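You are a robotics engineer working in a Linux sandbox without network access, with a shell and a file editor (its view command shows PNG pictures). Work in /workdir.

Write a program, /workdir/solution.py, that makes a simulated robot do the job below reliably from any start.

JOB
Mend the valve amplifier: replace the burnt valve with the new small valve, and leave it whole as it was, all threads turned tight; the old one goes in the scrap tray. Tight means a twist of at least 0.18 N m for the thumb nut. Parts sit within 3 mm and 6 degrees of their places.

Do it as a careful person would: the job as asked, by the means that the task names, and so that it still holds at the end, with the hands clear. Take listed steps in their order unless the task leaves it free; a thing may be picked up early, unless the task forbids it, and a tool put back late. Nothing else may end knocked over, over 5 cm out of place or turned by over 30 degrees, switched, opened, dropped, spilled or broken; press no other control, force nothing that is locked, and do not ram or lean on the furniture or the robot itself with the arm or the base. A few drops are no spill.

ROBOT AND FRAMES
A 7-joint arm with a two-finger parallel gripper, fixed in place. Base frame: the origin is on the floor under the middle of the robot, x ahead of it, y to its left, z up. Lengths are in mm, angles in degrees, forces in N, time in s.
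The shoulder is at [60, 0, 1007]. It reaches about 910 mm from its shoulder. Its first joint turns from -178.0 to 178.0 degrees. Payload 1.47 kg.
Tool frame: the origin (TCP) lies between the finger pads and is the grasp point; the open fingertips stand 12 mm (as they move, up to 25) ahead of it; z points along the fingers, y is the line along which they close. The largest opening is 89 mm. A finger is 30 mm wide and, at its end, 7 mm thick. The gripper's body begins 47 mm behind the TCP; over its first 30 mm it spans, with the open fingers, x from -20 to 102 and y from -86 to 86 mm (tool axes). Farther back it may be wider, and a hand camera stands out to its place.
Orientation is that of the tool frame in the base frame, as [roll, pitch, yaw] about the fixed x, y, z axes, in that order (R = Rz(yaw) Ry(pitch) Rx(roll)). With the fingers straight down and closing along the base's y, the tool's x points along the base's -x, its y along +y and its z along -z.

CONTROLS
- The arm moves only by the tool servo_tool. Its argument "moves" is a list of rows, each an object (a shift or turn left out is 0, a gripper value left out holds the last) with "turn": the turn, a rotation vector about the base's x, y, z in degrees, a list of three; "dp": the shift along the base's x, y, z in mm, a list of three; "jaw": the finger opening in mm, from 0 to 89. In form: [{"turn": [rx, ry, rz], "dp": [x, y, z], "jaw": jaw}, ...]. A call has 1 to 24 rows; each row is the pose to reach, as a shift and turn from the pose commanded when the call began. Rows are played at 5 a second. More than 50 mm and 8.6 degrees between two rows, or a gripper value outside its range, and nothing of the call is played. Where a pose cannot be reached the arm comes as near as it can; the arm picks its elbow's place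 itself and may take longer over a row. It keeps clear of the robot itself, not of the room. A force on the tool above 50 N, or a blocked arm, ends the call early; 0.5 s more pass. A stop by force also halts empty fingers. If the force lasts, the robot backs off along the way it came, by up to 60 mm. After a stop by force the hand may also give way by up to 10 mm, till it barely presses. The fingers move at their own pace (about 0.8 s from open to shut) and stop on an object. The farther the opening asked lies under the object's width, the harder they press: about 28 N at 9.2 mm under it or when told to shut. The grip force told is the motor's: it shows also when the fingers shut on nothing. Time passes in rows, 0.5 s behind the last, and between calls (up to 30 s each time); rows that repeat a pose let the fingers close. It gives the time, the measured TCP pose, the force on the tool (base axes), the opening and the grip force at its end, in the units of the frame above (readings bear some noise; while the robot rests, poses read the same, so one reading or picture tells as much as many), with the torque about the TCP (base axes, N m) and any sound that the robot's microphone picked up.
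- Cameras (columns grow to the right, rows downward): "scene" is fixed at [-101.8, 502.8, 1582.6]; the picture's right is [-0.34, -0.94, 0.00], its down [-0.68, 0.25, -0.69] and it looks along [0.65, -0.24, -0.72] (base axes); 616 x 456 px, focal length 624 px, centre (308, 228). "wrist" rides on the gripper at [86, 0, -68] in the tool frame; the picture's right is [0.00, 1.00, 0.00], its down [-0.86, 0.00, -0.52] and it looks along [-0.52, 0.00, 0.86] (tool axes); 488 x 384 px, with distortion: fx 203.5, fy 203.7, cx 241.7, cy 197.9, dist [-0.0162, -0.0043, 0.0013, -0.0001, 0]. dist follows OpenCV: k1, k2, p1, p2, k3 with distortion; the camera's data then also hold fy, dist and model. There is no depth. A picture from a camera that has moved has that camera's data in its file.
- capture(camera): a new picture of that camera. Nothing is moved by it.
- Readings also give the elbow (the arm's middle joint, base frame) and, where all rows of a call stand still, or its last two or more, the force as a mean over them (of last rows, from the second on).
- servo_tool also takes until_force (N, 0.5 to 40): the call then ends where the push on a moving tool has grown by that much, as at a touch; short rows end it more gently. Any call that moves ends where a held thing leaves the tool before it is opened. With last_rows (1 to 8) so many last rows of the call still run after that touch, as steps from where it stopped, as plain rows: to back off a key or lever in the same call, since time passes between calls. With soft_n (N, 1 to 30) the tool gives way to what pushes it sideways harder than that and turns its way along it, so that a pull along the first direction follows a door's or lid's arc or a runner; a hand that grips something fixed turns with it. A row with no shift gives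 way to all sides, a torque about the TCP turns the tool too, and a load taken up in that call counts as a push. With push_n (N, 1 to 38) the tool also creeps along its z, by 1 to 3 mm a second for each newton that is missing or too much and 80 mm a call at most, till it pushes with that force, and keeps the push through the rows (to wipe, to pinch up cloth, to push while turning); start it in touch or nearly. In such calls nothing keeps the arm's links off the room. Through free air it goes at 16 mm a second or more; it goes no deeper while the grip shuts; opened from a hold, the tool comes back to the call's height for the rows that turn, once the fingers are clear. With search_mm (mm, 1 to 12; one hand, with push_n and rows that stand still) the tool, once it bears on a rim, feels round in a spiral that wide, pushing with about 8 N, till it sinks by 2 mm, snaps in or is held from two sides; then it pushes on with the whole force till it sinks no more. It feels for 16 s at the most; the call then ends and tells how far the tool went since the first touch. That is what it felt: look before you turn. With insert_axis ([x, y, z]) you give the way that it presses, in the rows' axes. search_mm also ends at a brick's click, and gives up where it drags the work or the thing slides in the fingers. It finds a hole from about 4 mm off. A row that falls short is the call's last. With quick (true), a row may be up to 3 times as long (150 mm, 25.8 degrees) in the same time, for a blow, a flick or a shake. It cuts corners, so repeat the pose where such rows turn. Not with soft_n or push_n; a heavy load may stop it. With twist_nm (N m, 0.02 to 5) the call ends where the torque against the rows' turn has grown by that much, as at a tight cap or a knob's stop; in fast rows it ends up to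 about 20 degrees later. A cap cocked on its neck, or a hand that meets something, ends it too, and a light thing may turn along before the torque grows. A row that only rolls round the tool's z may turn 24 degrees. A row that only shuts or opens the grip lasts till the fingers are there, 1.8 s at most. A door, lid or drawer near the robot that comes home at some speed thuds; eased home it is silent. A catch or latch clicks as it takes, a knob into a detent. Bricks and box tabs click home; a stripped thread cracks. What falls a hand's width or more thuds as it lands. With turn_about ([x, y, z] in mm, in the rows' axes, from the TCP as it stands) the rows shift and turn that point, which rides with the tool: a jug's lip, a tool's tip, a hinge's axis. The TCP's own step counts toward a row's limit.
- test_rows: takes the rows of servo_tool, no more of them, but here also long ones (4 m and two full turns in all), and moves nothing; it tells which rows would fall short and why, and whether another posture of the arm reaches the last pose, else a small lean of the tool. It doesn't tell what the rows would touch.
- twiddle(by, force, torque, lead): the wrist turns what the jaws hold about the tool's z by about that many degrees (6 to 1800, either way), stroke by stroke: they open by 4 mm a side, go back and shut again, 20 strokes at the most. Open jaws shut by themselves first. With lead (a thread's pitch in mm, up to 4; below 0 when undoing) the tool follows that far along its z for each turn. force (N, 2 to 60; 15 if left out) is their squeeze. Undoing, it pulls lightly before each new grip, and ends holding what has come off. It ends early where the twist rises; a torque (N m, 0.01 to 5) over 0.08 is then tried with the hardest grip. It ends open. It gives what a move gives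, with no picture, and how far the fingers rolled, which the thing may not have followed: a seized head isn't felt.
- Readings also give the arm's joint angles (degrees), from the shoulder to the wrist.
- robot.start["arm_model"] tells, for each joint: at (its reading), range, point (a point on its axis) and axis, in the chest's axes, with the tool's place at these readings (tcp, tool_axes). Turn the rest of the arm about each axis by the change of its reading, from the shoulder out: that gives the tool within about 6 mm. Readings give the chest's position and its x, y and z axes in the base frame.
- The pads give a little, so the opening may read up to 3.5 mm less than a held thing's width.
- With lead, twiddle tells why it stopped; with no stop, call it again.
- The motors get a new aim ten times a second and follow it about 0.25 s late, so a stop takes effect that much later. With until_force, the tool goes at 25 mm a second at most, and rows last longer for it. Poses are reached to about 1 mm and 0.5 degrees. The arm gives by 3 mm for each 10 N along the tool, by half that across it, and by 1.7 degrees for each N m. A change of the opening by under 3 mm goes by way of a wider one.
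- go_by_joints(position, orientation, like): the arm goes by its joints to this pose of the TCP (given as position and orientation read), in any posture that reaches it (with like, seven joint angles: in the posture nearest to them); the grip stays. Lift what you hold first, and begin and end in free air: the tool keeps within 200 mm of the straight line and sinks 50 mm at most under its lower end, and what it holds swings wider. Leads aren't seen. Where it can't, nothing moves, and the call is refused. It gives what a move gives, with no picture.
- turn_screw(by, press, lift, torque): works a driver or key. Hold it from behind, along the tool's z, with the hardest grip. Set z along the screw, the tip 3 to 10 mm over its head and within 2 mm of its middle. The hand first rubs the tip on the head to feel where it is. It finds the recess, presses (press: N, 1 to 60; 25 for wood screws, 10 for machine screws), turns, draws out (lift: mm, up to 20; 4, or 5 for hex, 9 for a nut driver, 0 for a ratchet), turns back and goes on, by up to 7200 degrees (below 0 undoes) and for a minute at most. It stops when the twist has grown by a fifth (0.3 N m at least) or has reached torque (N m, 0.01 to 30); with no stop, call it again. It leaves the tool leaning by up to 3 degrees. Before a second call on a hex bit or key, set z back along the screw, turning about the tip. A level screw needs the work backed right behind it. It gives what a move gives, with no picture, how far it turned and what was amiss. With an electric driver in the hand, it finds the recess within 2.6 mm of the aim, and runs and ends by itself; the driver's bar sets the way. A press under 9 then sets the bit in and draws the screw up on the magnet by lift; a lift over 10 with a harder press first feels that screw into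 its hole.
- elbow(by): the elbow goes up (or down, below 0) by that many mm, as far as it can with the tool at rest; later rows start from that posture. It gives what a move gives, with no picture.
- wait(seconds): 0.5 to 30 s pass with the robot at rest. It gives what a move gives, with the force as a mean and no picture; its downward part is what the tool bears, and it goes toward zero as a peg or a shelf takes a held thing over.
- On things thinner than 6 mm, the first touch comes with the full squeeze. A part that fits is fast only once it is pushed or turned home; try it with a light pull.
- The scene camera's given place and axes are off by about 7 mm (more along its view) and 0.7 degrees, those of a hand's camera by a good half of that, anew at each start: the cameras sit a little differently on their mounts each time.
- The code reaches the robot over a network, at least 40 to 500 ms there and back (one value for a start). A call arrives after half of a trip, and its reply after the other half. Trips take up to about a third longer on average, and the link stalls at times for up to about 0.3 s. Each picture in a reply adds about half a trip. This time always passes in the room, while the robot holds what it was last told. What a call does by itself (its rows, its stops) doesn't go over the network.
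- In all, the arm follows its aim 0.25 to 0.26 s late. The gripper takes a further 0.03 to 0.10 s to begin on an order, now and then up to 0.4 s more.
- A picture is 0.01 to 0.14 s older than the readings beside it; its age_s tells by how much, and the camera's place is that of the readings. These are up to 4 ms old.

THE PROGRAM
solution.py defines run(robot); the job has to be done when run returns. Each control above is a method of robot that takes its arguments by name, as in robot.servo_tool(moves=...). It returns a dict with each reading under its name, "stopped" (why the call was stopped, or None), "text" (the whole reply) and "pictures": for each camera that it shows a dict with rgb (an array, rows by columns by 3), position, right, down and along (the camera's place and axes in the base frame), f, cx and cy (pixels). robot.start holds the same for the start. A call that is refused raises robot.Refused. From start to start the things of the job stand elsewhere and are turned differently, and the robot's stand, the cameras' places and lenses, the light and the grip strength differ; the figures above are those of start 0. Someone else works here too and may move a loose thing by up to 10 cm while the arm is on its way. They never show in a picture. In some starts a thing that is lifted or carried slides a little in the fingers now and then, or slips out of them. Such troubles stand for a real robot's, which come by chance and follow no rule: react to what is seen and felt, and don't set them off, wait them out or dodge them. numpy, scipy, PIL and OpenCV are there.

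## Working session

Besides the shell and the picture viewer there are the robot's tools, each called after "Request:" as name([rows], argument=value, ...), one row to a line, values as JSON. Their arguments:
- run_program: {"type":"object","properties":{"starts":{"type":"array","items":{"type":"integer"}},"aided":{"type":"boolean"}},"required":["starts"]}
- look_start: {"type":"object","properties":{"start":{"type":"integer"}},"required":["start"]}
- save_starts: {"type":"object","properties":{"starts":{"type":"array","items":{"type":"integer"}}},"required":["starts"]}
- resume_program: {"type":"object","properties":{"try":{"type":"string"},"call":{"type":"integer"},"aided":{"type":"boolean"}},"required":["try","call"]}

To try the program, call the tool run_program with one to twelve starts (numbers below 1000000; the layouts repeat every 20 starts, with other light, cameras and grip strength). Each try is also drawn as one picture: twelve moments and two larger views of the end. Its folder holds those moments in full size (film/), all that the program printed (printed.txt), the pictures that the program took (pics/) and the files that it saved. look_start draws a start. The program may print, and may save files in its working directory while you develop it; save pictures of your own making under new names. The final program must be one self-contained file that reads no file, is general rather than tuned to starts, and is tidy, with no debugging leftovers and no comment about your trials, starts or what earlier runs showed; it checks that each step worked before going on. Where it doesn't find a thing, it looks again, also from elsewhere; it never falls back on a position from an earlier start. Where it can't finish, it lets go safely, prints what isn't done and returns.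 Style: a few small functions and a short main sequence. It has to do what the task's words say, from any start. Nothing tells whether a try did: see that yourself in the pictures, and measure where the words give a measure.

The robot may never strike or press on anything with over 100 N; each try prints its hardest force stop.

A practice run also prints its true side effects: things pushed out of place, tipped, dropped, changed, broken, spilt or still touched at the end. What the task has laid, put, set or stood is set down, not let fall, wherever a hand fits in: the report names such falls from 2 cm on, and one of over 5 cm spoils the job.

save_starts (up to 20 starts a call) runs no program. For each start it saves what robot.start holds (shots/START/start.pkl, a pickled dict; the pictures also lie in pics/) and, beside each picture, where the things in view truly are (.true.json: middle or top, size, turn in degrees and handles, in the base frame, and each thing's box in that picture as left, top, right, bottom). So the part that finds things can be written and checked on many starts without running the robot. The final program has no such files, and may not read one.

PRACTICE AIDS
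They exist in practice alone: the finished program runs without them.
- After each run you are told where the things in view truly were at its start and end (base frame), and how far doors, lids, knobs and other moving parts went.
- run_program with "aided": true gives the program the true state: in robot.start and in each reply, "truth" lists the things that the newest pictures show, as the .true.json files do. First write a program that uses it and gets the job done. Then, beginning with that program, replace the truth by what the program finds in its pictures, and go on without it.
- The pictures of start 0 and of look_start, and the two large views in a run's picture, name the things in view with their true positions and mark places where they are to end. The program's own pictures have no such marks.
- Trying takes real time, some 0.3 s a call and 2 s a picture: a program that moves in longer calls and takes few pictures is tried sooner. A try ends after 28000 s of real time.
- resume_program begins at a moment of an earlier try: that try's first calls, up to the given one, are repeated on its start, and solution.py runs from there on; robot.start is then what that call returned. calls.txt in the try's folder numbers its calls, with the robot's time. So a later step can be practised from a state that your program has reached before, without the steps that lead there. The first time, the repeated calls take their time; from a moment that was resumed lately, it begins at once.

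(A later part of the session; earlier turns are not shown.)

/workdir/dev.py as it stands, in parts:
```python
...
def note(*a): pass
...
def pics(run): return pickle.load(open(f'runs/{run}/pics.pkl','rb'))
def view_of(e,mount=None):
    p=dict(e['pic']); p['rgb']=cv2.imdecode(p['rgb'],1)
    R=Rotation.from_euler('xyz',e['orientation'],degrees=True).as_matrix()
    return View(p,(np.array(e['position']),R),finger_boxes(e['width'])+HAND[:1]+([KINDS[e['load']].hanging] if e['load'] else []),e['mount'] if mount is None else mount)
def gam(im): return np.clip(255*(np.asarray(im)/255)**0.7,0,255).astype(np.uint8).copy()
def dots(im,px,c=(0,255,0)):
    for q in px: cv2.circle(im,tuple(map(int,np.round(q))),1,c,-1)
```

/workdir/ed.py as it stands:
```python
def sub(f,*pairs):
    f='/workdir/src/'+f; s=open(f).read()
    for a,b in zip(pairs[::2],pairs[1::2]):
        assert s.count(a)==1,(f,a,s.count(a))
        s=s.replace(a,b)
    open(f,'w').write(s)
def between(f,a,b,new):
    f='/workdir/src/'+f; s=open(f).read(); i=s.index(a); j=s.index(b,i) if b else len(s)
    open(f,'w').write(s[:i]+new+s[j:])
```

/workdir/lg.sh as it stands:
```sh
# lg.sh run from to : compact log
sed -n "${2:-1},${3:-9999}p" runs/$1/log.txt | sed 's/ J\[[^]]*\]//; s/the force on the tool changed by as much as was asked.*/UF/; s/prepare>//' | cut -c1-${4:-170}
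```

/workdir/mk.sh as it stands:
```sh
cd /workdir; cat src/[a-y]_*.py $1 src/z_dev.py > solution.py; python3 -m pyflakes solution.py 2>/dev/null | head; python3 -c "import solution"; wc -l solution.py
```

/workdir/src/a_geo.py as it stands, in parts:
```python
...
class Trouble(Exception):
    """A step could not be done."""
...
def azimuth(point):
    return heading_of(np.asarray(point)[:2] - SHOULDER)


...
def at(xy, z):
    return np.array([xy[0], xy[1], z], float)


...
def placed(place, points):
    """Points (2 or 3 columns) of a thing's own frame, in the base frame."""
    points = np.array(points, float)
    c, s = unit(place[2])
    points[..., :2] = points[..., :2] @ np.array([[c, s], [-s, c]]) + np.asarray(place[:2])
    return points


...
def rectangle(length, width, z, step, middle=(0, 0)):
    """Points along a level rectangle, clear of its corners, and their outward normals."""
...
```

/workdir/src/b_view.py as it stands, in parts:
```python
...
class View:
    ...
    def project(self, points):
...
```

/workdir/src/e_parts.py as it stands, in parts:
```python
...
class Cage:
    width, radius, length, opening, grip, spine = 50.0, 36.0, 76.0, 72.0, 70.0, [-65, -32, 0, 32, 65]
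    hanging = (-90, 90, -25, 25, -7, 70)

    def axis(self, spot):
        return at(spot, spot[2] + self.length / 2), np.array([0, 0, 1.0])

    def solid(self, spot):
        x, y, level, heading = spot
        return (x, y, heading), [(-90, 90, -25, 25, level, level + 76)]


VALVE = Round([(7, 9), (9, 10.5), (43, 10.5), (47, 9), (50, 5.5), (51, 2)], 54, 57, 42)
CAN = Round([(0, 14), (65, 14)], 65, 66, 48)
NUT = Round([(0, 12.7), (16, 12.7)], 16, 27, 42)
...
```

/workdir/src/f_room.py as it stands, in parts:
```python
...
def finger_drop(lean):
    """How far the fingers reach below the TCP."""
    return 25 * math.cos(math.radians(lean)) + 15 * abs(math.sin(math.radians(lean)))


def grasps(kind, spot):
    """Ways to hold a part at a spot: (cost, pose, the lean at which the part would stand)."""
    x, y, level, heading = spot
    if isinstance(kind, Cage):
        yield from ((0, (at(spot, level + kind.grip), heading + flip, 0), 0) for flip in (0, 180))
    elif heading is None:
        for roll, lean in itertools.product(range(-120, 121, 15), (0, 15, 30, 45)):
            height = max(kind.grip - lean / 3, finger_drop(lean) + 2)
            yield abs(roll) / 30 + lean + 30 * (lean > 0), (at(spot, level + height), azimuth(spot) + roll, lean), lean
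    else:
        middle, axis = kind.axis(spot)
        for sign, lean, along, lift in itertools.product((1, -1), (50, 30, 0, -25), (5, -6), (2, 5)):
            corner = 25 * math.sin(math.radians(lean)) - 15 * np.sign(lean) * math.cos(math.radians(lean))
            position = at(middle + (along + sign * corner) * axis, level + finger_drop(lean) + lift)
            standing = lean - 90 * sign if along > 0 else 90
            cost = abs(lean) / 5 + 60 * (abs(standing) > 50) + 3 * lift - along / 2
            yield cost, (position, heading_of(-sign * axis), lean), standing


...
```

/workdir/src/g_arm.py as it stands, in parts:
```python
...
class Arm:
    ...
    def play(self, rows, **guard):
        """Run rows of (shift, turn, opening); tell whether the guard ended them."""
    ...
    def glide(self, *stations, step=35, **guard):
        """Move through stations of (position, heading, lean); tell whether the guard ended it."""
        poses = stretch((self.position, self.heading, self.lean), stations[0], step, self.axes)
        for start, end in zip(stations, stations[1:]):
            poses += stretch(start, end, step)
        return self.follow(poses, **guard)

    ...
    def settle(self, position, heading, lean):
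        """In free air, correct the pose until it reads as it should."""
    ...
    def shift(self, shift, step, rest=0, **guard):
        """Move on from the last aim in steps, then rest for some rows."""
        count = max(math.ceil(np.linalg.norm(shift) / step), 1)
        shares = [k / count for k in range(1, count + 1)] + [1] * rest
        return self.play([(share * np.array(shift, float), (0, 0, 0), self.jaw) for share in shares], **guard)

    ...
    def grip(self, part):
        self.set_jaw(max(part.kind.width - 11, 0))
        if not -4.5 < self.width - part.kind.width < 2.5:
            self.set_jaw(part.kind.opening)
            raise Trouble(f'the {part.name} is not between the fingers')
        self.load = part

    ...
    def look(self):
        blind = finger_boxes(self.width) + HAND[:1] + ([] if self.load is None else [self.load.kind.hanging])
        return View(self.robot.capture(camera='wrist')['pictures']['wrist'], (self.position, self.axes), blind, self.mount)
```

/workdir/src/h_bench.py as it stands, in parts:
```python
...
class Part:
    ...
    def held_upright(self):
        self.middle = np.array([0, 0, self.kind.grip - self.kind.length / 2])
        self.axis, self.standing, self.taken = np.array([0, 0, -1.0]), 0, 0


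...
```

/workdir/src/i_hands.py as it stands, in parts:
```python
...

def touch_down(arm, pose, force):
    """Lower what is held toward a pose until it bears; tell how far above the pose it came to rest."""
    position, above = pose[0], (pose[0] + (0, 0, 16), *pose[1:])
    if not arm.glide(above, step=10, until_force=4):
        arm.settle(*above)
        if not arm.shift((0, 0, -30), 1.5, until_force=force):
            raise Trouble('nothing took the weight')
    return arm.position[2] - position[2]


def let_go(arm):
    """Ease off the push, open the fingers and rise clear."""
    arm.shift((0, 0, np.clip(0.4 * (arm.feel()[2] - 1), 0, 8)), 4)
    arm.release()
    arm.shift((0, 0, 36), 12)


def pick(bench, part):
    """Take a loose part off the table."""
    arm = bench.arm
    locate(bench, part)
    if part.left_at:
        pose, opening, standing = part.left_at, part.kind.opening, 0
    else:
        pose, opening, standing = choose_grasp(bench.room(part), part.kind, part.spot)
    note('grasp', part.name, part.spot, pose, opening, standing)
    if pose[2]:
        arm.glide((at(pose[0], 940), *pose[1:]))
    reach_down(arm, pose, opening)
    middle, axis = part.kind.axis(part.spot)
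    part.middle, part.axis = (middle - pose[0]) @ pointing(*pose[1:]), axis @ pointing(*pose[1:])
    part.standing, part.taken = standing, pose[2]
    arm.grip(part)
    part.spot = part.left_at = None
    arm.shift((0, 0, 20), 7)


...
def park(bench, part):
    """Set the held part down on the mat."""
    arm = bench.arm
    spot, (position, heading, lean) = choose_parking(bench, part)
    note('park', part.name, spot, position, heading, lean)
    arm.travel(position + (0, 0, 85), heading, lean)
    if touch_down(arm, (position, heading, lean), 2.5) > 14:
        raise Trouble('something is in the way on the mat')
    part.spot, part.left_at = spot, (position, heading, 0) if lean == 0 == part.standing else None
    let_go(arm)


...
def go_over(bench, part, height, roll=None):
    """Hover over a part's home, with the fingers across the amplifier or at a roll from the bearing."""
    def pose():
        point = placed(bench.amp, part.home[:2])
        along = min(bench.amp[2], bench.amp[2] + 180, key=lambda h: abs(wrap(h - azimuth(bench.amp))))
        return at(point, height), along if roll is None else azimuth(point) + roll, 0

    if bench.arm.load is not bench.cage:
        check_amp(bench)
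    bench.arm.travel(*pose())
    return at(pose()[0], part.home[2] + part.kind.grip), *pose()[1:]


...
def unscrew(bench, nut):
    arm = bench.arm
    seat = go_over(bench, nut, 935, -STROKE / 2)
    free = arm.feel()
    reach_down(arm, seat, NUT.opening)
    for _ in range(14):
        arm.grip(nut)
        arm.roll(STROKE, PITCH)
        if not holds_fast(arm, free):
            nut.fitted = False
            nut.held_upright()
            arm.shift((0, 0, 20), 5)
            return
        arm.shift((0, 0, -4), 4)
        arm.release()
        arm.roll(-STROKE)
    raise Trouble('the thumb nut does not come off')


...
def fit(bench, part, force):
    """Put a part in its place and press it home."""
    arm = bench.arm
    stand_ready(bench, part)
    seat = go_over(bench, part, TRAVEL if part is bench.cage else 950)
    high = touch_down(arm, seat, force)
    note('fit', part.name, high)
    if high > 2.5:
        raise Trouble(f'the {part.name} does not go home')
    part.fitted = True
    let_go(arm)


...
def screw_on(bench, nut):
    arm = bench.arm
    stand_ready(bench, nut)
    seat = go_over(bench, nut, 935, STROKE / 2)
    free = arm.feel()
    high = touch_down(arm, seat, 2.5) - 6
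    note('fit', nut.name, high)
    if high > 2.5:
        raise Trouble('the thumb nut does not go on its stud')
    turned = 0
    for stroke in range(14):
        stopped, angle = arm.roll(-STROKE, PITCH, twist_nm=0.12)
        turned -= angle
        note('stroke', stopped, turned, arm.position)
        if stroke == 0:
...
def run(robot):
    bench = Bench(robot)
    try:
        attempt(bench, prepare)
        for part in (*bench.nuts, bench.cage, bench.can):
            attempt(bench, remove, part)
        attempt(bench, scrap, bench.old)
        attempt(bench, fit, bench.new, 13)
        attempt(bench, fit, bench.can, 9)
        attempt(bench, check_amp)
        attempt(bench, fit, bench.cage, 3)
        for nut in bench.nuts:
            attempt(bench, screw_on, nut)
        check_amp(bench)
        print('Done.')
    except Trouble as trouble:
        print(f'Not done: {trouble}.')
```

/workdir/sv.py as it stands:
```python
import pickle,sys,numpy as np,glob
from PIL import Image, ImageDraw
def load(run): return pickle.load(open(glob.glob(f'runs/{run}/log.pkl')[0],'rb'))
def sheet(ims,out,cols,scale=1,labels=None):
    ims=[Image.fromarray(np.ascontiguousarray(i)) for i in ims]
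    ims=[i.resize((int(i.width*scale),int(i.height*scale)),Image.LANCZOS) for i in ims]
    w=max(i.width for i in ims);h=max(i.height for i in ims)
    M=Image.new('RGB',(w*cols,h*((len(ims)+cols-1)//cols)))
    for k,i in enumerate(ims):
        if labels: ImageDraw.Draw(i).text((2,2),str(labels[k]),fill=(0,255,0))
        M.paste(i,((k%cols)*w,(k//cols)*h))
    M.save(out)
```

```bash
cd /workdir && bash lg.sh 027_start9 1 90 130 | grep -v "settle\|glide"; cat > v.py <<'EOF'
from dev import *
Q=pics('024_start9'); mount=Q[30]['mount']; amp=Q[31]['amp']
ims=[]
for e in pics('027_start9'):
    v=view_of(e,mount); im=gam(v.rgb); im=cv2.resize(im,None,fx=2,fy=2,interpolation=cv2.INTER_CUBIC)
    R=v.tool[1]; o=v.tool[0]
    pts=np.vstack([rectangle(40,30,-7,3)[0],rectangle(180,50,-6,6)[0],[(76,0,-6)]])
    dots(im,2*v.project(o+pts@R.T)+.5)
    dots(im,2*v.project(placed(amp,[(-76,-28,z) for z in range(874,891,2)]))+.5,(255,0,0))
    ims.append(im[40:700,250:720])
sheet([ims[k] for k in (0,2,3,4,5,6)],'view/a.png',3)
EOF
python3 v.py
```

```text
  # 124.5 -0.10 [179.9 0.10 124.5]
2 look PIC 0 amplifier[438 402 819 -55 0] cage[414 387 936 -56 1] can[392 419 833 -56 0] nut[227 405 758 59 0] nut[449 182 758 33 
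  # 124.5 -0.10 [179.9 0.10 124.5]
4 look PIC 1 amplifier[438 402 819 -55 0] cage[414 387 874 -55 1] nut[227 405 758 59 0] nut[449 182 758 33 0] valve[603 252 781 -1
  # 124.6 -0.20 [179.9 0.20 124.6]
6 look PIC 2 amplifier[438 402 819 -55 0] cage[415 387 850 -55 1] nut[227 405 758 59 0] nut[449 182 758 33 0] valve[603 252 781 -1
  # 124.6 0.40 [-179.9 -0.40 124.6]
9 look PIC 3 amplifier[438 402 819 -55 0] cage[414 387 842 -55 0] nut[227 405 758 59 0] nut[449 182 758 33 0] valve[603 252 781 -1
10 shift t707 [414.4 386.3 884.1] F[0.20 -1.30 -2.40] T0.01 w50.0 stopped in row 6: UF
11 feel>shift t708 [414.3 386.3 884.3] F[1.10 -0.50 -0.89] T-0.04 w50.0 
  # [1.10 -0.50 -0.89] [0.09 0.00 -0.04]
12 look PIC 4 amplifier[438 402 819 -55 0] cage[414 387 838 -55 0] nut[227 405 758 59 0] nut[449 182 758 33 0] valve[603 252 781 -
13 shift t710 [414.4 386.4 884.1] F[1.12 -2.87 2.02] T0.03 w50.0 
14 feel>shift t712 [414.4 386.4 884.1] F[1.08 -2.78 1.88] T0.0 w50.0 
  # [1.08 -2.78 1.88] [0.21 0.09 0.00]
15 look PIC 5 amplifier[438 402 819 -55 0] cage[414 387 838 -55 0] nut[227 405 758 59 0] nut[449 182 758 33 0] valve[603 252 781 -
16 shift t714 [414.5 386.4 884.1] F[0.80 -2.50 1.10] T0.0 w50.0 
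17 set_jaw t716 [414.3 386.1 883.2] F[-0.05 0.09 -0.27] T-0.05 w55.8 
18 look PIC 6 amplifier[438 402 819 -55 0] cage[413 387 838 -55 0] nut[227 405 758 59 0] nut[449 182 758 33 0] valve[603 252 781 -
```

View /workdir/view/a.png

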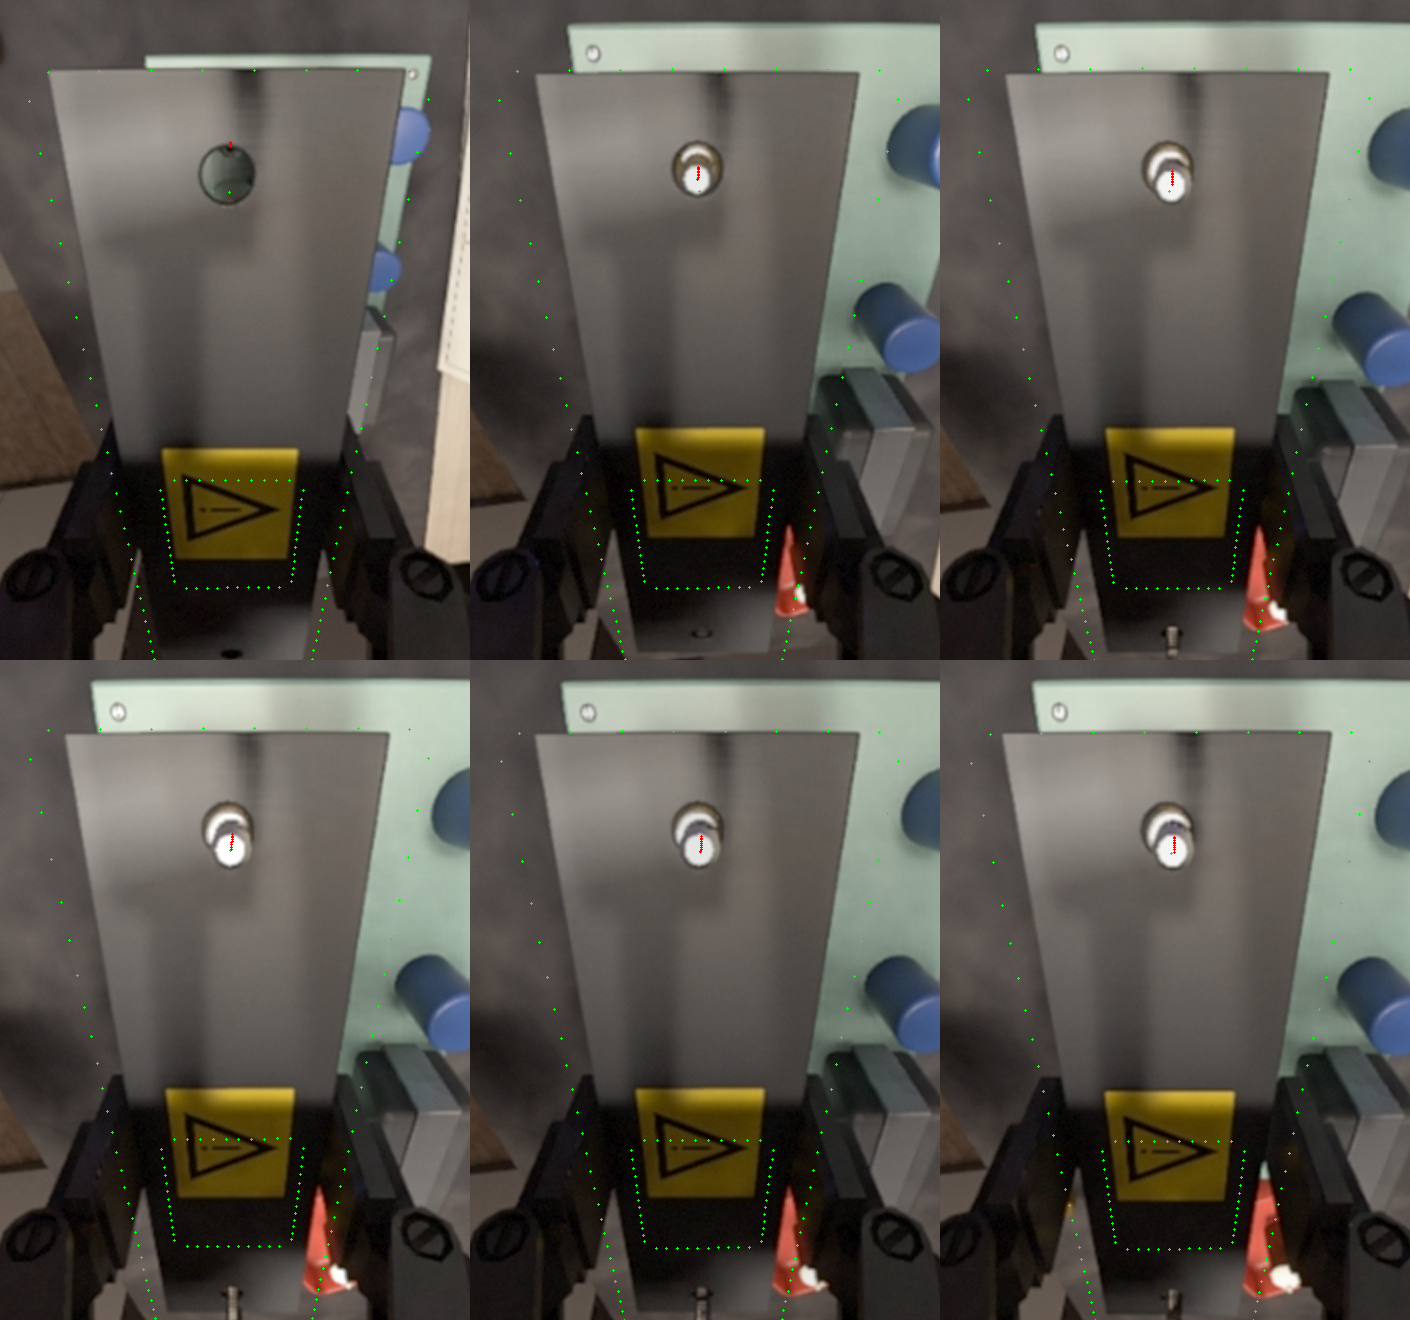

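```bash
cd /workdir && cat > /tmp/e1.py <<'EOF'
from ed import *
sub('e_parts.py',"""50.0, 36.0, 76.0, 72.0, 70.0, [-65""","""50.0, 36.0, 76.0, 68.0, 62.0, [-65""",
"hanging = (-90, 90, -25, 25, -7, 70)","hanging = (-90, 90, -25, 25, -15, 62)",
"(51, 2)], 54, 57, 42)","(51, 2)], 54, 46, 42)","(65, 14)], 65, 66, 48)","(65, 14)], 65, 54, 48)")
sub('f_room.py','''        for roll, lean in itertools.product(range(-120, 121, 15), (0, 15, 30, 45)):
            height = max(kind.grip - lean / 3, finger_drop(lean) + 2)
            yield abs(roll) / 30 + lean + 30 * (lean > 0), (at(spot, level + height), azimuth(spot) + roll, lean), lean
''','''        for roll, lean, lift in itertools.product(range(-120, 121, 15), (0, 15, 30, 45), (0, 10)[:1 + (kind is not NUT)]):
            position = at(spot, level + max(kind.grip + lift - lean / 3, finger_drop(lean) + 2))
            yield abs(roll) / 30 + lean + 30 * (lean > 0) + lift, (position, azimuth(spot) + roll, lean), lean
''')
between('i_hands.py','def touch_down','def let_go','''def sag(arm):
    arm.look()
    return 0


def touch_down(arm, pose, force):
    """Lower what is held toward a pose until it bears; tell how far above the pose it came to rest."""
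    position, above = pose[0], (pose[0] + (0, 0, 24), *pose[1:])
    if not arm.glide(above, step=10, until_force=4):
        arm.settle(*above)
        if not arm.shift((0, 0, -35), 1.5, until_force=force):
            raise Trouble('nothing took the weight')
    high = arm.position[2] - position[2] - sag(arm)
    note('down', arm.load.name, high)
    return high


def press_home(arm, seat, force):
    high = touch_down(arm, seat, force)
    if high > 2.5 and arm.load.name != 'cage':
        arm.play([((0, 0, 0), (0, 0, 0), arm.jaw)] * 3, push_n=force, search_mm=4)
        high = arm.position[2] - seat[0][2] - sag(arm)
        note('searched', high, arm.position - seat[0])
    return 0


''')
sub('i_hands.py','''    arm.grip(part)
    part.spot = part.left_at = None
''','''    arm.grip(part)
    sag(arm)
    part.spot = part.left_at = None
''','''    arm.grip(part)
    if arm.shift((0, 0, 18)''','''    arm.grip(part)
    sag(arm)
    if arm.shift((0, 0, 18)''',
'''    return at(pose()[0], part.home[2] + part.kind.grip), *pose()[1:]''','''    return at(pose()[0], part.home[2] + part.kind.length / 2 + part.middle[2]), *pose()[1:]''',
'''    high = touch_down(arm, seat, force)
    note('fit', part.name, high)''','''    high = press_home(arm, seat, force)''',
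'''    high = touch_down(arm, seat, 2.5) - 6
    note('fit', nut.name, high)''','''    high = press_home(arm, (seat[0] + (0, 0, 6), *seat[1:]), 6)''',
'2.5) > 14:\n        raise Trouble(\'something','2.5) > 25:\n        raise Trouble(\'something',
'2.5) > 14:\n        raise Trouble(\'the burnt','2.5) > 25:\n        raise Trouble(\'the burnt',
'bench.cage, 3)','bench.cage, 7)',
'''            nut.fitted = False
            nut.held_upright()
            arm.shift((0, 0, 20), 5)
''','''            nut.fitted = False
            nut.held_upright()
            sag(arm)
            arm.shift((0, 0, 20), 5)
''')
EOF
python3 /tmp/e1.py && bash mk.sh
```

```text
1350 solution.py
```

Request:
run_program(starts=[0,1,3,4,5,7,8,10,12,13,15,16], aided=true)

```text
start 0: the program ran to its end; ended at 1053 s after 545 calls; force stops 0; side effects: none; picture: runs/028_start0/film.png
truly, at the start (base frame, mm): valve amplifier middle [506.0, 400.0, 819.0], turned -46.0 degrees; valve cage middle [485.0, 380.0, 838.0], turned -46.0 degrees; tall valve middle [485.0, 380.0, 838.0], turned -46.0 degrees; tall valve middle [513.0, 352.0, 838.0], turned -46.0 degrees; small valve middle [365.0, 520.0, 777.0], turned -57.0 degrees; shield can middle [458.0, 409.0, 833.0], turned -46.0 degrees; thumb nut middle [432.0, 435.0, 884.0], turned -46.0 degrees; thumb nut middle [538.0, 326.0, 884.0], turned -46.0 degrees; scrap top [749.0, 307.0, 754.0], turned -53.0 degrees
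truly, at the end (base frame, mm): valve amplifier middle [505.0, 400.0, 819.0], turned -46.0 degrees; valve cage middle [486.0, 379.0, 838.0], turned -45.0 degrees; thumb nut middle [432.0, 434.0, 884.0], turned 142.0 degrees; thumb nut middle [301.0, 404.0, 758.0], turned 78.0 degrees; burnt valve middle [758.0, 310.0, 781.0], turned 12.0 degrees; valve holder middle [416.0, 560.0, 762.0], turned -54.0 degrees; orange patch lead middle [56.0, 718.0, 754.0]; orange jack plug middle [143.0, 771.0, 757.0], turned -45.0 degrees; orange jack plug middle [109.0, 805.0, 757.0], turned -45.0 degrees
truly, parts that move: white disc case lid turns from 0 (shut) to 170 (open) degrees: -0 at the start, -0 to -0 on the way, -0 at the end; black disc case lid turns from 0 (shut) to 170 (open) degrees: -0 at the start, -0 to -0 on the way, -0 at the end
Trouble: the thumb nut does not get tight.
Trouble: the thumb nut is not to be found.
Trouble: the thumb nut is not to be found.
Not done: the thumb nut is not to be found.

start 1: the program ran to its end; ended at 1030 s after 566 calls; force stops 0; side effects: none; picture: runs/028_start1/film.png
truly, at the start (base frame, mm): valve amplifier middle [418.0, 350.0, 819.0], turned -52.0 degrees; valve cage middle [396.0, 333.0, 838.0], turned -52.0 degrees; small valve middle [519.0, 475.0, 777.0], turned 48.0 degrees; thumb nut middle [349.0, 392.0, 884.0], turned -52.0 degrees; thumb nut middle [443.0, 273.0, 884.0], turned -52.0 degrees; scrap top [572.0, 187.0, 754.0], turned -84.0 degrees; valve holder middle [454.0, 521.0, 762.0], turned -24.0 degrees; amplifier leaflet middle [603.0, 590.0, 883.0], turned -45.0 degrees
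truly, at the end (base frame, mm): valve amplifier middle [416.0, 349.0, 819.0], turned -52.0 degrees; valve cage middle [394.0, 333.0, 838.0], turned -52.0 degrees; thumb nut middle [347.0, 391.0, 884.0], turned 140.0 degrees; thumb nut middle [180.0, 453.0, 758.0], turned 88.0 degrees; burnt valve middle [571.0, 187.0, 781.0], turned -161.0 degrees; scrap top [572.0, 187.0, 754.0], turned -84.0 degrees; orange patch lead middle [-15.0, 718.0, 754.0]; orange jack plug middle [72.0, 771.0, 757.0], turned -45.0 degrees; orange jack plug middle [38.0, 805.0, 757.0], turned -45.0 degrees
truly, parts that move: black disc case lid turns from 0 (shut) to 170 (open) degrees: -0 at the start, -0 to -0 on the way, -0 at the end
Trouble: the thumb nut does not get tight.
Trouble: the thumb nut is not to be found.
Trouble: the thumb nut is not to be found.
Not done: the thumb nut is not to be found.

start 3: the program ran to its end; ended at 540 s after 293 calls; force stops 0; side effects: none; picture: runs/028_start3/film.png
truly, at the start (base frame, mm): valve amplifier middle [470.0, 401.0, 819.0], turned 7.0 degrees; valve cage middle [473.0, 373.0, 838.0], turned 7.0 degrees; tall valve middle [473.0, 373.0, 838.0], turned 7.0 degrees; tall valve middle [513.0, 378.0, 838.0], turned 7.0 degrees; small valve middle [351.0, 526.0, 777.0], turned -61.0 degrees; shield can middle [433.0, 368.0, 833.0], turned 7.0 degrees; thumb nut middle [398.0, 364.0, 884.0], turned 7.0 degrees; thumb nut middle [549.0, 382.0, 884.0], turned 7.0 degrees; scrap top [638.0, 226.0, 754.0], turned -64.0 degrees; scrap tray middle [638.0, 226.0, 764.0], turned -64.0 degrees
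truly, at the end (base frame, mm): valve amplifier middle [470.0, 401.0, 819.0], turned 7.0 degrees; valve cage middle [213.0, 663.0, 788.0], turned 94.0 degrees; tall valve middle [473.0, 373.0, 838.0], turned 7.0 degrees; tall valve middle [513.0, 378.0, 838.0], turned 7.0 degrees; shield can middle [434.0, 368.0, 833.0], turned 7.0 degrees; thumb nut middle [482.0, 241.0, 758.0], turned 91.0 degrees; thumb nut middle [268.0, 430.0, 758.0], turned 137.0 degrees; burnt valve middle [638.0, 226.0, 781.0], turned 21.0 degrees; scrap top [638.0, 226.0, 754.0], turned -64.0 degrees; valve holder middle [319.0, 627.0, 762.0], turned -13.0 degrees; orange jack plug middle [107.0, 806.0, 757.0], turned -45.0 degrees; orange jack plug middle [74.0, 840.0, 757.0], turned -45.0 degrees; orange patch lead middle [20.0, 754.0, 754.0]; disc write button middle [561.0, 924.0, 782.0], slid to -0.0 (shut 0.0, open 2.0); amplifier leaflet middle [638.0, 585.0, 883.0], turned -44.0 degrees; marker pen middle [410.0, 1075.0, 759.0], turned 35.0 degrees
truly, parts that move: disc writer lid turns from 0 (shut) to 100 (open) degrees: -0 at the start, -0 to -0 on the way, -0 at the end; disc write button slides from 0 (shut) to 2 (open) mm: -0 at the start, -0 to -0 on the way, -0 at the end
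Trouble: the cage is not to be found.
^
  File "solution.py", line 983, in search
    spot, quality = fit_cage(overview(bench, azimuth(last)), last, 150)
                                             ~~~~~~~^^^^^^
  File "solution.py", line 49, in azimuth
    return heading_of(np.asarray(point)[:2] - SHOULDER)
                      ~~~~~~~~~~~~~~~~~^^^^
IndexError: too many indices for array: array is 0-dimensional, but 1 were indexed

start 4: the program ran to its end; ended at 882 s after 497 calls; force stops 0; side effects: none; picture: runs/028_start4/film.png
truly, at the start (base frame, mm): valve amplifier middle [380.0, 437.0, 819.0], turned -45.0 degrees; valve cage middle [360.0, 417.0, 838.0], turned -45.0 degrees; small valve middle [280.0, 611.0, 760.0], turned 112.0 degrees; shield can middle [332.0, 445.0, 833.0], turned -45.0 degrees; thumb nut middle [306.0, 470.0, 884.0], turned -45.0 degrees; thumb nut middle [415.0, 363.0, 884.0], turned -45.0 degrees; scrap top [565.0, 275.0, 754.0], turned -65.0 degrees
truly, at the end (base frame, mm): valve amplifier middle [379.0, 436.0, 819.0], turned -45.0 degrees; valve cage middle [358.0, 417.0, 838.0], turned -45.0 degrees; thumb nut middle [306.0, 470.0, 884.0], turned 150.0 degrees; thumb nut middle [168.0, 439.0, 758.0], turned 88.0 degrees; burnt valve middle [562.0, 275.0, 781.0], turned -151.0 degrees; scrap top [565.0, 275.0, 754.0], turned -65.0 degrees; orange jack plug middle [-32.0, 805.0, 757.0], turned -45.0 degrees; orange jack plug middle [2.0, 771.0, 757.0], turned -45.0 degrees; orange patch lead middle [-85.0, 718.0, 754.0]; valve holder middle [220.0, 582.0, 762.0], turned -69.0 degrees
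truly, parts that move: disc write button slides from 0 (shut) to 2 (open) mm: -0 at the start, -0 to -0 on the way, -0 at the end; white disc case lid turns from 0 (shut) to 170 (open) degrees: -0 at the start, -0 to -0 on the way, -0 at the end; black disc case lid turns from 0 (shut) to 170 (open) degrees: -0 at the start, -0 to -0 on the way, -0 at the end
Trouble: the thumb nut does not get tight.
Trouble: the arm fell short: out of reach.
Trouble: the arm fell short: out of reach.
Not done: the arm fell short: out of reach.

start 5: the program ran to its end; ended at 837 s after 363 calls; force stops 0; side effects: none; picture: runs/028_start5/film.png
truly, at the start (base frame, mm): valve amplifier middle [410.0, 373.0, 819.0], turned -37.0 degrees; valve cage middle [393.0, 350.0, 838.0], turned -37.0 degrees; tall valve middle [393.0, 350.0, 838.0], turned -37.0 degrees; tall valve middle [424.0, 326.0, 838.0], turned -37.0 degrees; small valve middle [253.0, 666.0, 777.0], turned 122.0 degrees; shield can middle [361.0, 375.0, 833.0], turned -37.0 degrees; thumb nut middle [332.0, 397.0, 884.0], turned -37.0 degrees; thumb nut middle [453.0, 304.0, 884.0], turned -37.0 degrees; scrap top [545.0, 203.0, 754.0], turned -67.0 degrees
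truly, at the end (base frame, mm): valve amplifier middle [410.0, 373.0, 819.0], turned -37.0 degrees; valve cage middle [394.0, 351.0, 838.0], turned -38.0 degrees; tall valve middle [393.0, 350.0, 838.0], turned -37.0 degrees; tall valve middle [424.0, 326.0, 838.0], turned -37.0 degrees; shield can middle [361.0, 375.0, 833.0], turned -38.0 degrees; thumb nut middle [390.0, 193.0, 758.0], turned 62.0 degrees; thumb nut middle [300.0, 264.0, 758.0], turned 33.0 degrees; burnt valve middle [545.0, 203.0, 781.0], turned 23.0 degrees; scrap top [545.0, 203.0, 754.0], turned -67.0 degrees; orange jack plug middle [-33.0, 805.0, 757.0], turned -45.0 degrees; orange jack plug middle [1.0, 771.0, 757.0], turned -45.0 degrees; orange patch lead middle [-86.0, 718.0, 754.0]
Trouble: the thumb nut slipped out of the fingers.
Trouble: the arm fell short: out of reach.
Trouble: the arm fell short: out of reach.
Not done: the arm fell short: out of reach.

start 7: the program ran to its end; ended at 739 s after 373 calls; force stops 0; side effects: none; picture: runs/028_start7/film.png
truly, at the start (base frame, mm): valve amplifier middle [525.0, 406.0, 819.0], turned -34.0 degrees; valve cage middle [510.0, 382.0, 838.0], turned -34.0 degrees; tall valve middle [509.0, 382.0, 838.0], turned -34.0 degrees; tall valve middle [543.0, 360.0, 838.0], turned -34.0 degrees; small valve middle [413.0, 513.0, 777.0], turned 180.0 degrees; shield can middle [476.0, 404.0, 833.0], turned -34.0 degrees; thumb nut middle [446.0, 424.0, 884.0], turned -34.0 degrees; thumb nut middle [573.0, 340.0, 884.0], turned -34.0 degrees; scrap top [679.0, 205.0, 754.0], turned -61.0 degrees
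truly, at the end (base frame, mm): valve amplifier middle [525.0, 406.0, 819.0], turned -34.0 degrees; valve cage middle [510.0, 381.0, 838.0], turned -33.0 degrees; thumb nut middle [494.0, 265.0, 763.0], turned -77.0 degrees; burnt valve middle [678.0, 204.0, 781.0], turned 18.0 degrees; scrap top [679.0, 205.0, 754.0], turned -61.0 degrees; orange jack plug middle [109.0, 805.0, 757.0], turned -45.0 degrees; orange jack plug middle [143.0, 771.0, 757.0], turned -45.0 degrees; orange patch lead middle [56.0, 718.0, 754.0]
Trouble: the thumb nut slipped out of the fingers.
Trouble: the thumb nut is not to be found.
Trouble: the arm fell short: out of reach.
Not done: the arm fell short: out of reach.

start 8: the program ran to its end; ended at 902 s after 476 calls; force stops 0; side effects: none; picture: runs/028_start8/film.png
truly, at the start (base frame, mm): valve amplifier middle [230.0, 351.0, 819.0], turned -39.0 degrees; valve cage middle [212.0, 329.0, 838.0], turned -39.0 degrees; small valve middle [214.0, 630.0, 777.0], turned -54.0 degrees; thumb nut middle [153.0, 377.0, 884.0], turned -39.0 degrees; thumb nut middle [271.0, 282.0, 884.0], turned -39.0 degrees; scrap top [509.0, 266.0, 754.0], turned -74.0 degrees; scrap tray middle [509.0, 266.0, 764.0], turned -74.0 degrees
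truly, at the end (base frame, mm): valve amplifier middle [229.0, 350.0, 819.0], turned -38.0 degrees; valve cage middle [210.0, 329.0, 838.0], turned -38.0 degrees; burnt valve middle [507.0, 264.0, 781.0], turned -149.0 degrees; scrap top [509.0, 266.0, 754.0], turned -74.0 degrees; orange jack plug middle [-103.0, 805.0, 757.0], turned -45.0 degrees; orange patch lead middle [-156.0, 718.0, 754.0]; orange jack plug middle [-69.0, 771.0, 757.0], turned -45.0 degrees
truly, parts that move: disc write button slides from 0 (shut) to 2 (open) mm: -0 at the start, -0 to -0 on the way, -0 at the end; disc writer lid turns from 0 (shut) to 100 (open) degrees: -0 at the start, -0 to -0 on the way, -0 at the end
Trouble: the cage slipped out of the fingers.
Trouble: the thumb nut does not get tight.
Trouble: the arm fell short: out of reach.
Not done: the arm fell short: out of reach.

start 10: the program ran to its end; ended at 537 s after 291 calls; force stops 0; side effects: none; picture: runs/028_start10/film.png
truly, at the start (base frame, mm): valve amplifier middle [622.0, 11.0, 819.0], turned -95.0 degrees; valve cage middle [594.0, 13.0, 838.0], turned -95.0 degrees; small valve middle [735.0, -67.0, 777.0], turned -83.0 degrees; shield can middle [597.0, 53.0, 833.0], turned -95.0 degrees; thumb nut middle [600.0, 89.0, 884.0], turned -95.0 degrees; thumb nut middle [587.0, -62.0, 884.0], turned -95.0 degrees; scrap top [733.0, -233.0, 754.0], turned -113.0 degrees
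truly, at the end (base frame, mm): valve amplifier middle [621.0, 11.0, 819.0], turned -95.0 degrees; valve cage middle [596.0, 341.0, 788.0], turned -117.0 degrees; tall valve middle [593.0, 13.0, 838.0], turned -95.0 degrees; tall valve middle [590.0, -27.0, 838.0], turned -95.0 degrees; shield can middle [597.0, 53.0, 833.0], turned -95.0 degrees; thumb nut middle [626.0, 206.0, 758.0], turned 18.0 degrees; thumb nut middle [611.0, -185.0, 758.0], turned -5.0 degrees; burnt valve middle [731.0, -234.0, 781.0], turned 161.0 degrees; scrap top [733.0, -233.0, 754.0], turned -113.0 degrees; orange jack plug middle [697.0, 494.0, 757.0], turned -90.0 degrees; orange jack plug middle [697.0, 542.0, 757.0], turned -90.0 degrees; orange patch lead middle [598.0, 518.0, 754.0]
truly, parts that move: disc write button slides from 0 (shut) to 2 (open) mm: -0 at the start, -0 to -0 on the way, -0 at the end
Trouble: the cage is not to be found.
^
  File "solution.py", line 983, in search
    spot, quality = fit_cage(overview(bench, azimuth(last)), last, 150)
                                             ~~~~~~~^^^^^^
  File "solution.py", line 49, in azimuth
    return heading_of(np.asarray(point)[:2] - SHOULDER)
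                      ~~~~~~~~~~~~~~~~~^^^^
IndexError: too many indices for array: array is 0-dimensional, but 1 were indexed

start 12: the program ran to its end; ended at 852 s after 479 calls; force stops 0; side effects: none; picture: runs/028_start12/film.png
truly, at the start (base frame, mm): valve amplifier middle [499.0, 490.0, 819.0], turned -12.0 degrees; valve cage middle [493.0, 462.0, 838.0], turned -12.0 degrees; tall valve middle [493.0, 462.0, 838.0], turned -12.0 degrees; tall valve middle [532.0, 454.0, 838.0], turned -12.0 degrees; small valve middle [411.0, 726.0, 777.0], turned 61.0 degrees; shield can middle [454.0, 471.0, 833.0], turned -12.0 degrees; thumb nut middle [419.0, 479.0, 884.0], turned -12.0 degrees; thumb nut middle [567.0, 446.0, 884.0], turned -12.0 degrees; scrap top [666.0, 319.0, 754.0], turned -40.0 degrees
truly, at the end (base frame, mm): valve amplifier middle [499.0, 489.0, 819.0], turned -12.0 degrees; valve cage middle [494.0, 462.0, 838.0], turned -12.0 degrees; thumb nut middle [418.0, 478.0, 884.0], turned 176.0 degrees; thumb nut middle [532.0, 244.0, 758.0], turned 69.0 degrees; burnt valve middle [666.0, 317.0, 781.0], turned 28.0 degrees; scrap top [666.0, 319.0, 754.0], turned -40.0 degrees; orange jack plug middle [107.0, 877.0, 757.0], turned -45.0 degrees; orange jack plug middle [74.0, 911.0, 757.0], turned -45.0 degrees; orange patch lead middle [20.0, 824.0, 754.0]; marker pen middle [410.0, 1146.0, 759.0], turned 35.0 degrees
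truly, parts that move: disc write button slides from 0 (shut) to 2 (open) mm: -0 at the start, -0 to -0 on the way, -0 at the end; disc writer lid turns from 0 (shut) to 100 (open) degrees: -0 at the start, -0 to -0 on the way, -0 at the end
Trouble: the thumb nut does not get tight.
Trouble: the arm fell short: out of reach.
Trouble: the arm fell short: out of reach.
Not done: the arm fell short: out of reach.

start 13: the program ran to its end; ended at 965 s after 491 calls; force stops 0; side effects: none; picture: runs/028_start13/film.png
truly, at the start (base frame, mm): valve amplifier middle [535.0, 456.0, 819.0], turned -79.0 degrees; valve cage middle [508.0, 451.0, 838.0], turned -79.0 degrees; tall valve middle [508.0, 451.0, 838.0], turned -79.0 degrees; tall valve middle [516.0, 412.0, 838.0], turned -79.0 degrees; small valve middle [367.0, 699.0, 777.0], turned -123.0 degrees; shield can middle [500.0, 490.0, 833.0], turned -79.0 degrees; thumb nut middle [493.0, 526.0, 884.0], turned -79.0 degrees; thumb nut middle [523.0, 377.0, 884.0], turned -79.0 degrees; scrap top [692.0, 268.0, 754.0], turned -72.0 degrees
truly, at the end (base frame, mm): valve amplifier middle [545.0, 465.0, 819.0], turned -85.0 degrees; valve cage middle [518.0, 463.0, 846.0], turned -91.0 degrees; tall valve middle [517.0, 462.0, 838.0], turned -85.0 degrees; tall valve middle [519.0, 422.0, 838.0], turned -85.0 degrees; shield can middle [514.0, 502.0, 833.0], turned -86.0 degrees; thumb nut middle [526.0, 539.0, 896.0], turned 60.0 degrees; thumb nut middle [300.0, 497.0, 758.0], turned 45.0 degrees; burnt valve middle [690.0, 269.0, 781.0], turned -156.0 degrees; scrap top [692.0, 268.0, 754.0], turned -72.0 degrees; amplifier leaflet middle [728.0, 604.0, 883.0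], turned -45.0 degrees; valve holder middle [336.0, 616.0, 762.0], turned -41.0 degrees; scrap tray middle [692.0, 268.0, 764.0], turned -72.0 degrees
Trouble: the arm fell short: stopped in row 2: the held thing left the tool; the commanded pose is now the measured one.
Trouble: the arm fell short: stopped in row 2: the held thing left the tool; the commanded pose is now the measured one.
Trouble: the thumb nut is not between the fingers.
Not done: the thumb nut is not between the fingers.

start 15: the program ran to its end; ended at 574 s after 282 calls; force stops 0; side effects: none; picture: runs/028_start15/film.png
truly, at the start (base frame, mm): valve amplifier middle [457.0, 405.0, 819.0], turned -36.0 degrees; valve cage middle [441.0, 382.0, 838.0], turned -36.0 degrees; tall valve middle [441.0, 382.0, 838.0], turned -36.0 degrees; small valve middle [322.0, 587.0, 777.0], turned 176.0 degrees; shield can middle [408.0, 406.0, 833.0], turned -36.0 degrees; thumb nut middle [379.0, 427.0, 884.0], turned -36.0 degrees; thumb nut middle [502.0, 337.0, 884.0], turned -36.0 degrees; scrap top [632.0, 269.0, 754.0], turned -38.0 degrees
truly, at the end (base frame, mm): valve amplifier middle [457.0, 405.0, 819.0], turned -36.0 degrees; valve cage middle [188.0, 627.0, 788.0], turned 49.0 degrees; tall valve middle [441.0, 382.0, 838.0], turned -36.0 degrees; tall valve middle [473.0, 359.0, 838.0], turned -36.0 degrees; shield can middle [408.0, 406.0, 833.0], turned -36.0 degrees; thumb nut middle [480.0, 202.0, 758.0], turned 34.0 degrees; thumb nut middle [560.0, 134.0, 758.0], turned 45.0 degrees; burnt valve middle [631.0, 268.0, 781.0], turned 26.0 degrees; scrap top [632.0, 269.0, 754.0], turned -38.0 degrees; orange jack plug middle [108.0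, 806.0, 757.0], turned -45.0 degrees; orange jack plug middle [74.0, 840.0, 757.0], turned -45.0 degrees; valve holder middle [263.0, 545.0, 762.0], turned -29.0 degrees; orange patch lead middle [21.0, 754.0, 754.0]; amplifier leaflet middle [584.0, 631.0, 883.0], turned -46.0 degrees; disc write button middle [561.0, 923.0, 782.0], slid to -0.0 (shut 0.0, open 2.0); marker pen middle [410.0, 1075.0, 759.0], turned 35.0 degrees
truly, parts that move: disc write button slides from 0 (shut) to 2 (open) mm: -0 at the start, -0 to -0 on the way, -0 at the end; disc writer lid turns from 0 (shut) to 100 (open) degrees: -0 at the start, -0 to -0 on the way, -0 at the end
Trouble: the cage is not to be found.
^
  File "solution.py", line 983, in search
    spot, quality = fit_cage(overview(bench, azimuth(last)), last, 150)
                                             ~~~~~~~^^^^^^
  File "solution.py", line 49, in azimuth
    return heading_of(np.asarray(point)[:2] - SHOULDER)
                      ~~~~~~~~~~~~~~~~~^^^^
IndexError: too many indices for array: array is 0-dimensional, but 1 were indexed

start 16: the program ran to its end; ended at 554 s after 283 calls; force stops 0; side effects: none; picture: runs/028_start16/film.png
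truly, at the start (base frame, mm): valve amplifier middle [372.0, 427.0, 819.0], turned -87.0 degrees; valve cage middle [344.0, 426.0, 838.0], turned -87.0 degrees; tall valve middle [344.0, 426.0, 838.0], turned -87.0 degrees; tall valve middle [347.0, 386.0, 838.0], turned -87.0 degrees; small valve middle [243.0, 667.0, 777.0], turned 75.0 degrees; shield can middle [342.0, 466.0, 833.0], turned -87.0 degrees; thumb nut middle [340.0, 501.0, 884.0], turned -87.0 degrees; thumb nut middle [349.0, 350.0, 884.0], turned -87.0 degrees; scrap top [543.0, 243.0, 754.0], turned -28.0 degrees; valve holder middle [239.0, 545.0, 762.0], turned -44.0 degrees
truly, at the end (base frame, mm): valve amplifier middle [372.0, 427.0, 819.0], turned -87.0 degrees; valve cage middle [156.0, 667.0, 788.0], turned 178.0 degrees; tall valve middle [344.0, 426.0, 838.0], turned -87.0 degrees; tall valve middle [347.0, 386.0, 838.0], turned -87.0 degrees; shield can middle [342.0, 466.0, 833.0], turned -87.0 degrees; thumb nut middle [216.0, 421.0, 758.0], turned 21.0 degrees; thumb nut middle [110.0, 527.0, 758.0], turned 49.0 degrees; burnt valve middle [542.0, 242.0, 781.0], turned -153.0 degrees; scrap top [543.0, 243.0, 754.0], turned -28.0 degrees; orange jack plug middle [3.0, 840.0, 757.0], turned -45.0 degrees; orange jack plug middle [37.0, 806.0, 757.0], turned -45.0 degrees; orange patch lead middle [-50.0, 754.0, 754.0]; valve holder middle [239.0, 545.0, 762.0], turned -44.0 degrees
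truly, parts that move: black disc case lid turns from 0 (shut) to 170 (open) degrees: -0 at the start, -0 to -0 on the way, -0 at the end; disc writer lid turns from 0 (shut) to 100 (open) degrees: -0 at the start, -0 to -0 on the way, -0 at the end
Trouble: the fingers met something on the way down.
Trouble: the cage is not to be found.
^
  File "solution.py", line 983, in search
    spot, quality = fit_cage(overview(bench, azimuth(last)), last, 150)
                                             ~~~~~~~^^^^^^
  File "solution.py", line 49, in azimuth
    return heading_of(np.asarray(point)[:2] - SHOULDER)
                      ~~~~~~~~~~~~~~~~~^^^^
IndexError: too many indices for array: array is 0-dimensional, but 1 were indexed
```

```bash
cd /workdir && cat > ev.py <<'EOF'
import sys,glob,re
for d in sorted(glob.glob(f'runs/{sys.argv[1]}*'),key=lambda d:int(d.split('start')[1])):
    out=[]; n=0
    for l in open(d+'/log.txt'):
        m=re.match(r'(\d+) (\S*) ',l)
        if m: n=m.group(1); where=m.group(2)
        if 'left the tool' in l: out.append(f'<{n} LEFT {where} z{l.split("]")[0].split()[-1]}>')
        if l.startswith('  #'):
            w=l.split()[1:]
            if w[0] in sys.argv[2:]:
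                t=' '.join(w).replace('thumb ','').replace('shield ','').replace(' valve','')
                if w[0]=='still': t=' '.join(t.split()[:2]+t.split()[-1:])
                if w[0]=='twist': t=w[1]
                if w[0]=='TROUBLE': t=f'<{n} {t[8:48]}>'
                out.append(t.replace('down ',''))
    print(d[5:],'; '.join(out))
EOF
python3 ev.py 028 down searched TROUBLE still twist
```

```text
028_start0 nut 0.00; nut 0.10; cage 5.00; can -0.70; burnt 2.70; new 0.30; still can 0.52; can 0.30; still cage 0.83; cage -0.70; still nut 0.76; nut -0.30; 0.06; 0.13; 0.12; 0.01; -0.04; 0.12; 0.13; 0.14; -0.02; -0.01; 0.17; 0.10; 0.12; -0.04; <428 the nut does not get tight>; <487 the nut is not to be found>; <544 the nut is not to be found>
028_start1 nut 0.60; nut 2.20; cage 0.30; can 0.30; burnt 0.10; new -0.20; still can 0.43; can 11.4; searched -0.10 [0.76 0.02 -0.10]; still cage 0.90; cage -0.30; still nut 0.58; nut 0.20; 0.03; 0.04; 0.18; 0.10; 0.06; -0.11; 0.09; 0.17; 0.04; 0.04; 0.03; 0.18; 0.14; 0.01; <443 the nut does not get tight>; <505 the nut is not to be found>; <565 the nut is not to be found>
028_start3 nut 0.50; nut 1.40; cage 1.00; can 0.10; burnt -0.10; new 1.30; still can 0.45; can 11.1; searched 0.10 [-0.87 -0.33 0.10]; still cage 0.00; <292 the cage is not to be found>
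028_start4 new -0.50; new -8.71; nut 0.00; nut 1.30; cage 0.80; can 0.10; burnt 0.30; new -0.10; still can 0.50; can 11.4; searched -0.70 [1.49 -1.88 -0.70]; still cage 0.97; cage 0.50; still nut 0.64; nut 3.90; searched -0.80 [0.10 -1.34 -0.80]; -0.05; 0.11; 0.10; 0.09; 0.01; 0.06; 0.12; 0.08; 0.05; -0.04; 0.03; 0.15; 0.10; 0.11; <471 the nut does not get tight>; <484 the arm fell short: out of reach>; <496 the arm fell short: out of reach>
028_start5 nut -0.20; nut -0.20; cage 7.50; can 0.10; burnt -0.30; new 6.60; searched 0.10 [-1.18 0.71 0.10]; still can 0.59; can 0.60; still cage 1.00; cage 0.80; still nut 0.71; <305 LEFT screw_on>go_over>check_amp>travel>glide z959.6>; <305 the nut slipped out of the fingers>; <319 the arm fell short: out of reach>; <362 the arm fell short: out of reach>
028_start7 nut -0.10; nut 1.00; cage -0.20; can -0.20; burnt -0.40; new 0.40; still can 0.35; can 0.00; still cage 0.89; cage 7.00; still nut 0.48; <299 LEFT screw_on>go_over>check_amp>travel>glide z929.0>; <299 the nut slipped out of the fingers>; <360 the nut is not to be found>; <372 the arm fell short: out of reach>
028_start8 nut 1.00; nut -0.40; <186 LEFT remove>lift_off>shift z925.1>; <186 the cage slipped out of the fingers>; cage 0.00; can 0.40; burnt 0.00; new 0.00; still can 0.34; can 11.9; searched -0.10 [1.14 0.15 -0.10]; still cage 0.89; cage 7.80; still nut 0.68; nut 6.00; searched -0.10 [3.23 0.54 -0.10]; 0.08; 0.03; -0.04; 0.14; 0.16; 0.14; 0.10; 0.04; 0.11; 0.11; 0.04; 0.04; 0.06; 0.15; <457 the nut does not get tight>; <475 the arm fell short: out of reach>
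028_start10 nut 0.70; nut 0.10; cage 0.50; can -0.30; burnt -0.10; new -0.20; still can 0.43; can 0.10; still cage 0.63; <290 the cage is not to be found>
028_start12 new 0.20; nut 1.70; nut 0.00; cage 0.80; can 0.40; burnt 0.20; new -0.70; still can 0.45; can 1.10; still cage 1.00; cage 0.90; still nut 0.69; nut -0.40; -0.00; 0.14; 0.12; 0.01; -0.07; 0.08; 0.05; 0.13; -0.04; 0.03; 0.16; 0.10; 0.02; -0.06; <457 the nut does not get tight>; <468 the arm fell short: out of reach>; <478 the arm fell short: out of reach>
028_start13 new -0.10; nut -0.20; nut 1.50; cage 1.10; can 0.00; burnt 0.50; new 2.80; searched 0.70 [1.14 -1.92 0.70]; still can 0.59; can 0.00; still cage 1.00; cage 18.4; still nut 0.63; nut 8.00; searched 7.70 [0.62 -1.35 7.70]; <350 LEFT screw_on>grip>set_jaw z919.0>; <350 LEFT screw_on>grip>set_jaw zone>; <350 the arm fell short: stopped in row 2: th>; nut 1.47; nut -0.35; nut 9.90; searched 8.70 [2.26 -1.74 8.70]; <431 LEFT screw_on>grip>set_jaw z917.1>; <431 LEFT screw_on>grip>set_jaw zone>; <431 the arm fell short: stopped in row 2: th>; nut 12.3; searched 11.1 [-1.20 5.42 11.1]; <490 the nut is not between the fingers>
028_start15 nut 0.50; nut -0.40; cage 1.50; can 0.50; burnt 0.90; new 0.90; still can 0.41; can 0.30; still cage 0.63; <281 the cage is not to be found>
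028_start16 nut 0.70; nut 0.30; cage 0.50; can -0.30; burnt -0.70; new 0.60; still can 0.41; can 0.30; still cage 1.00; <271 the fingers met something on the way dow>; still cage 0.00; <282 the cage is not to be found>
```

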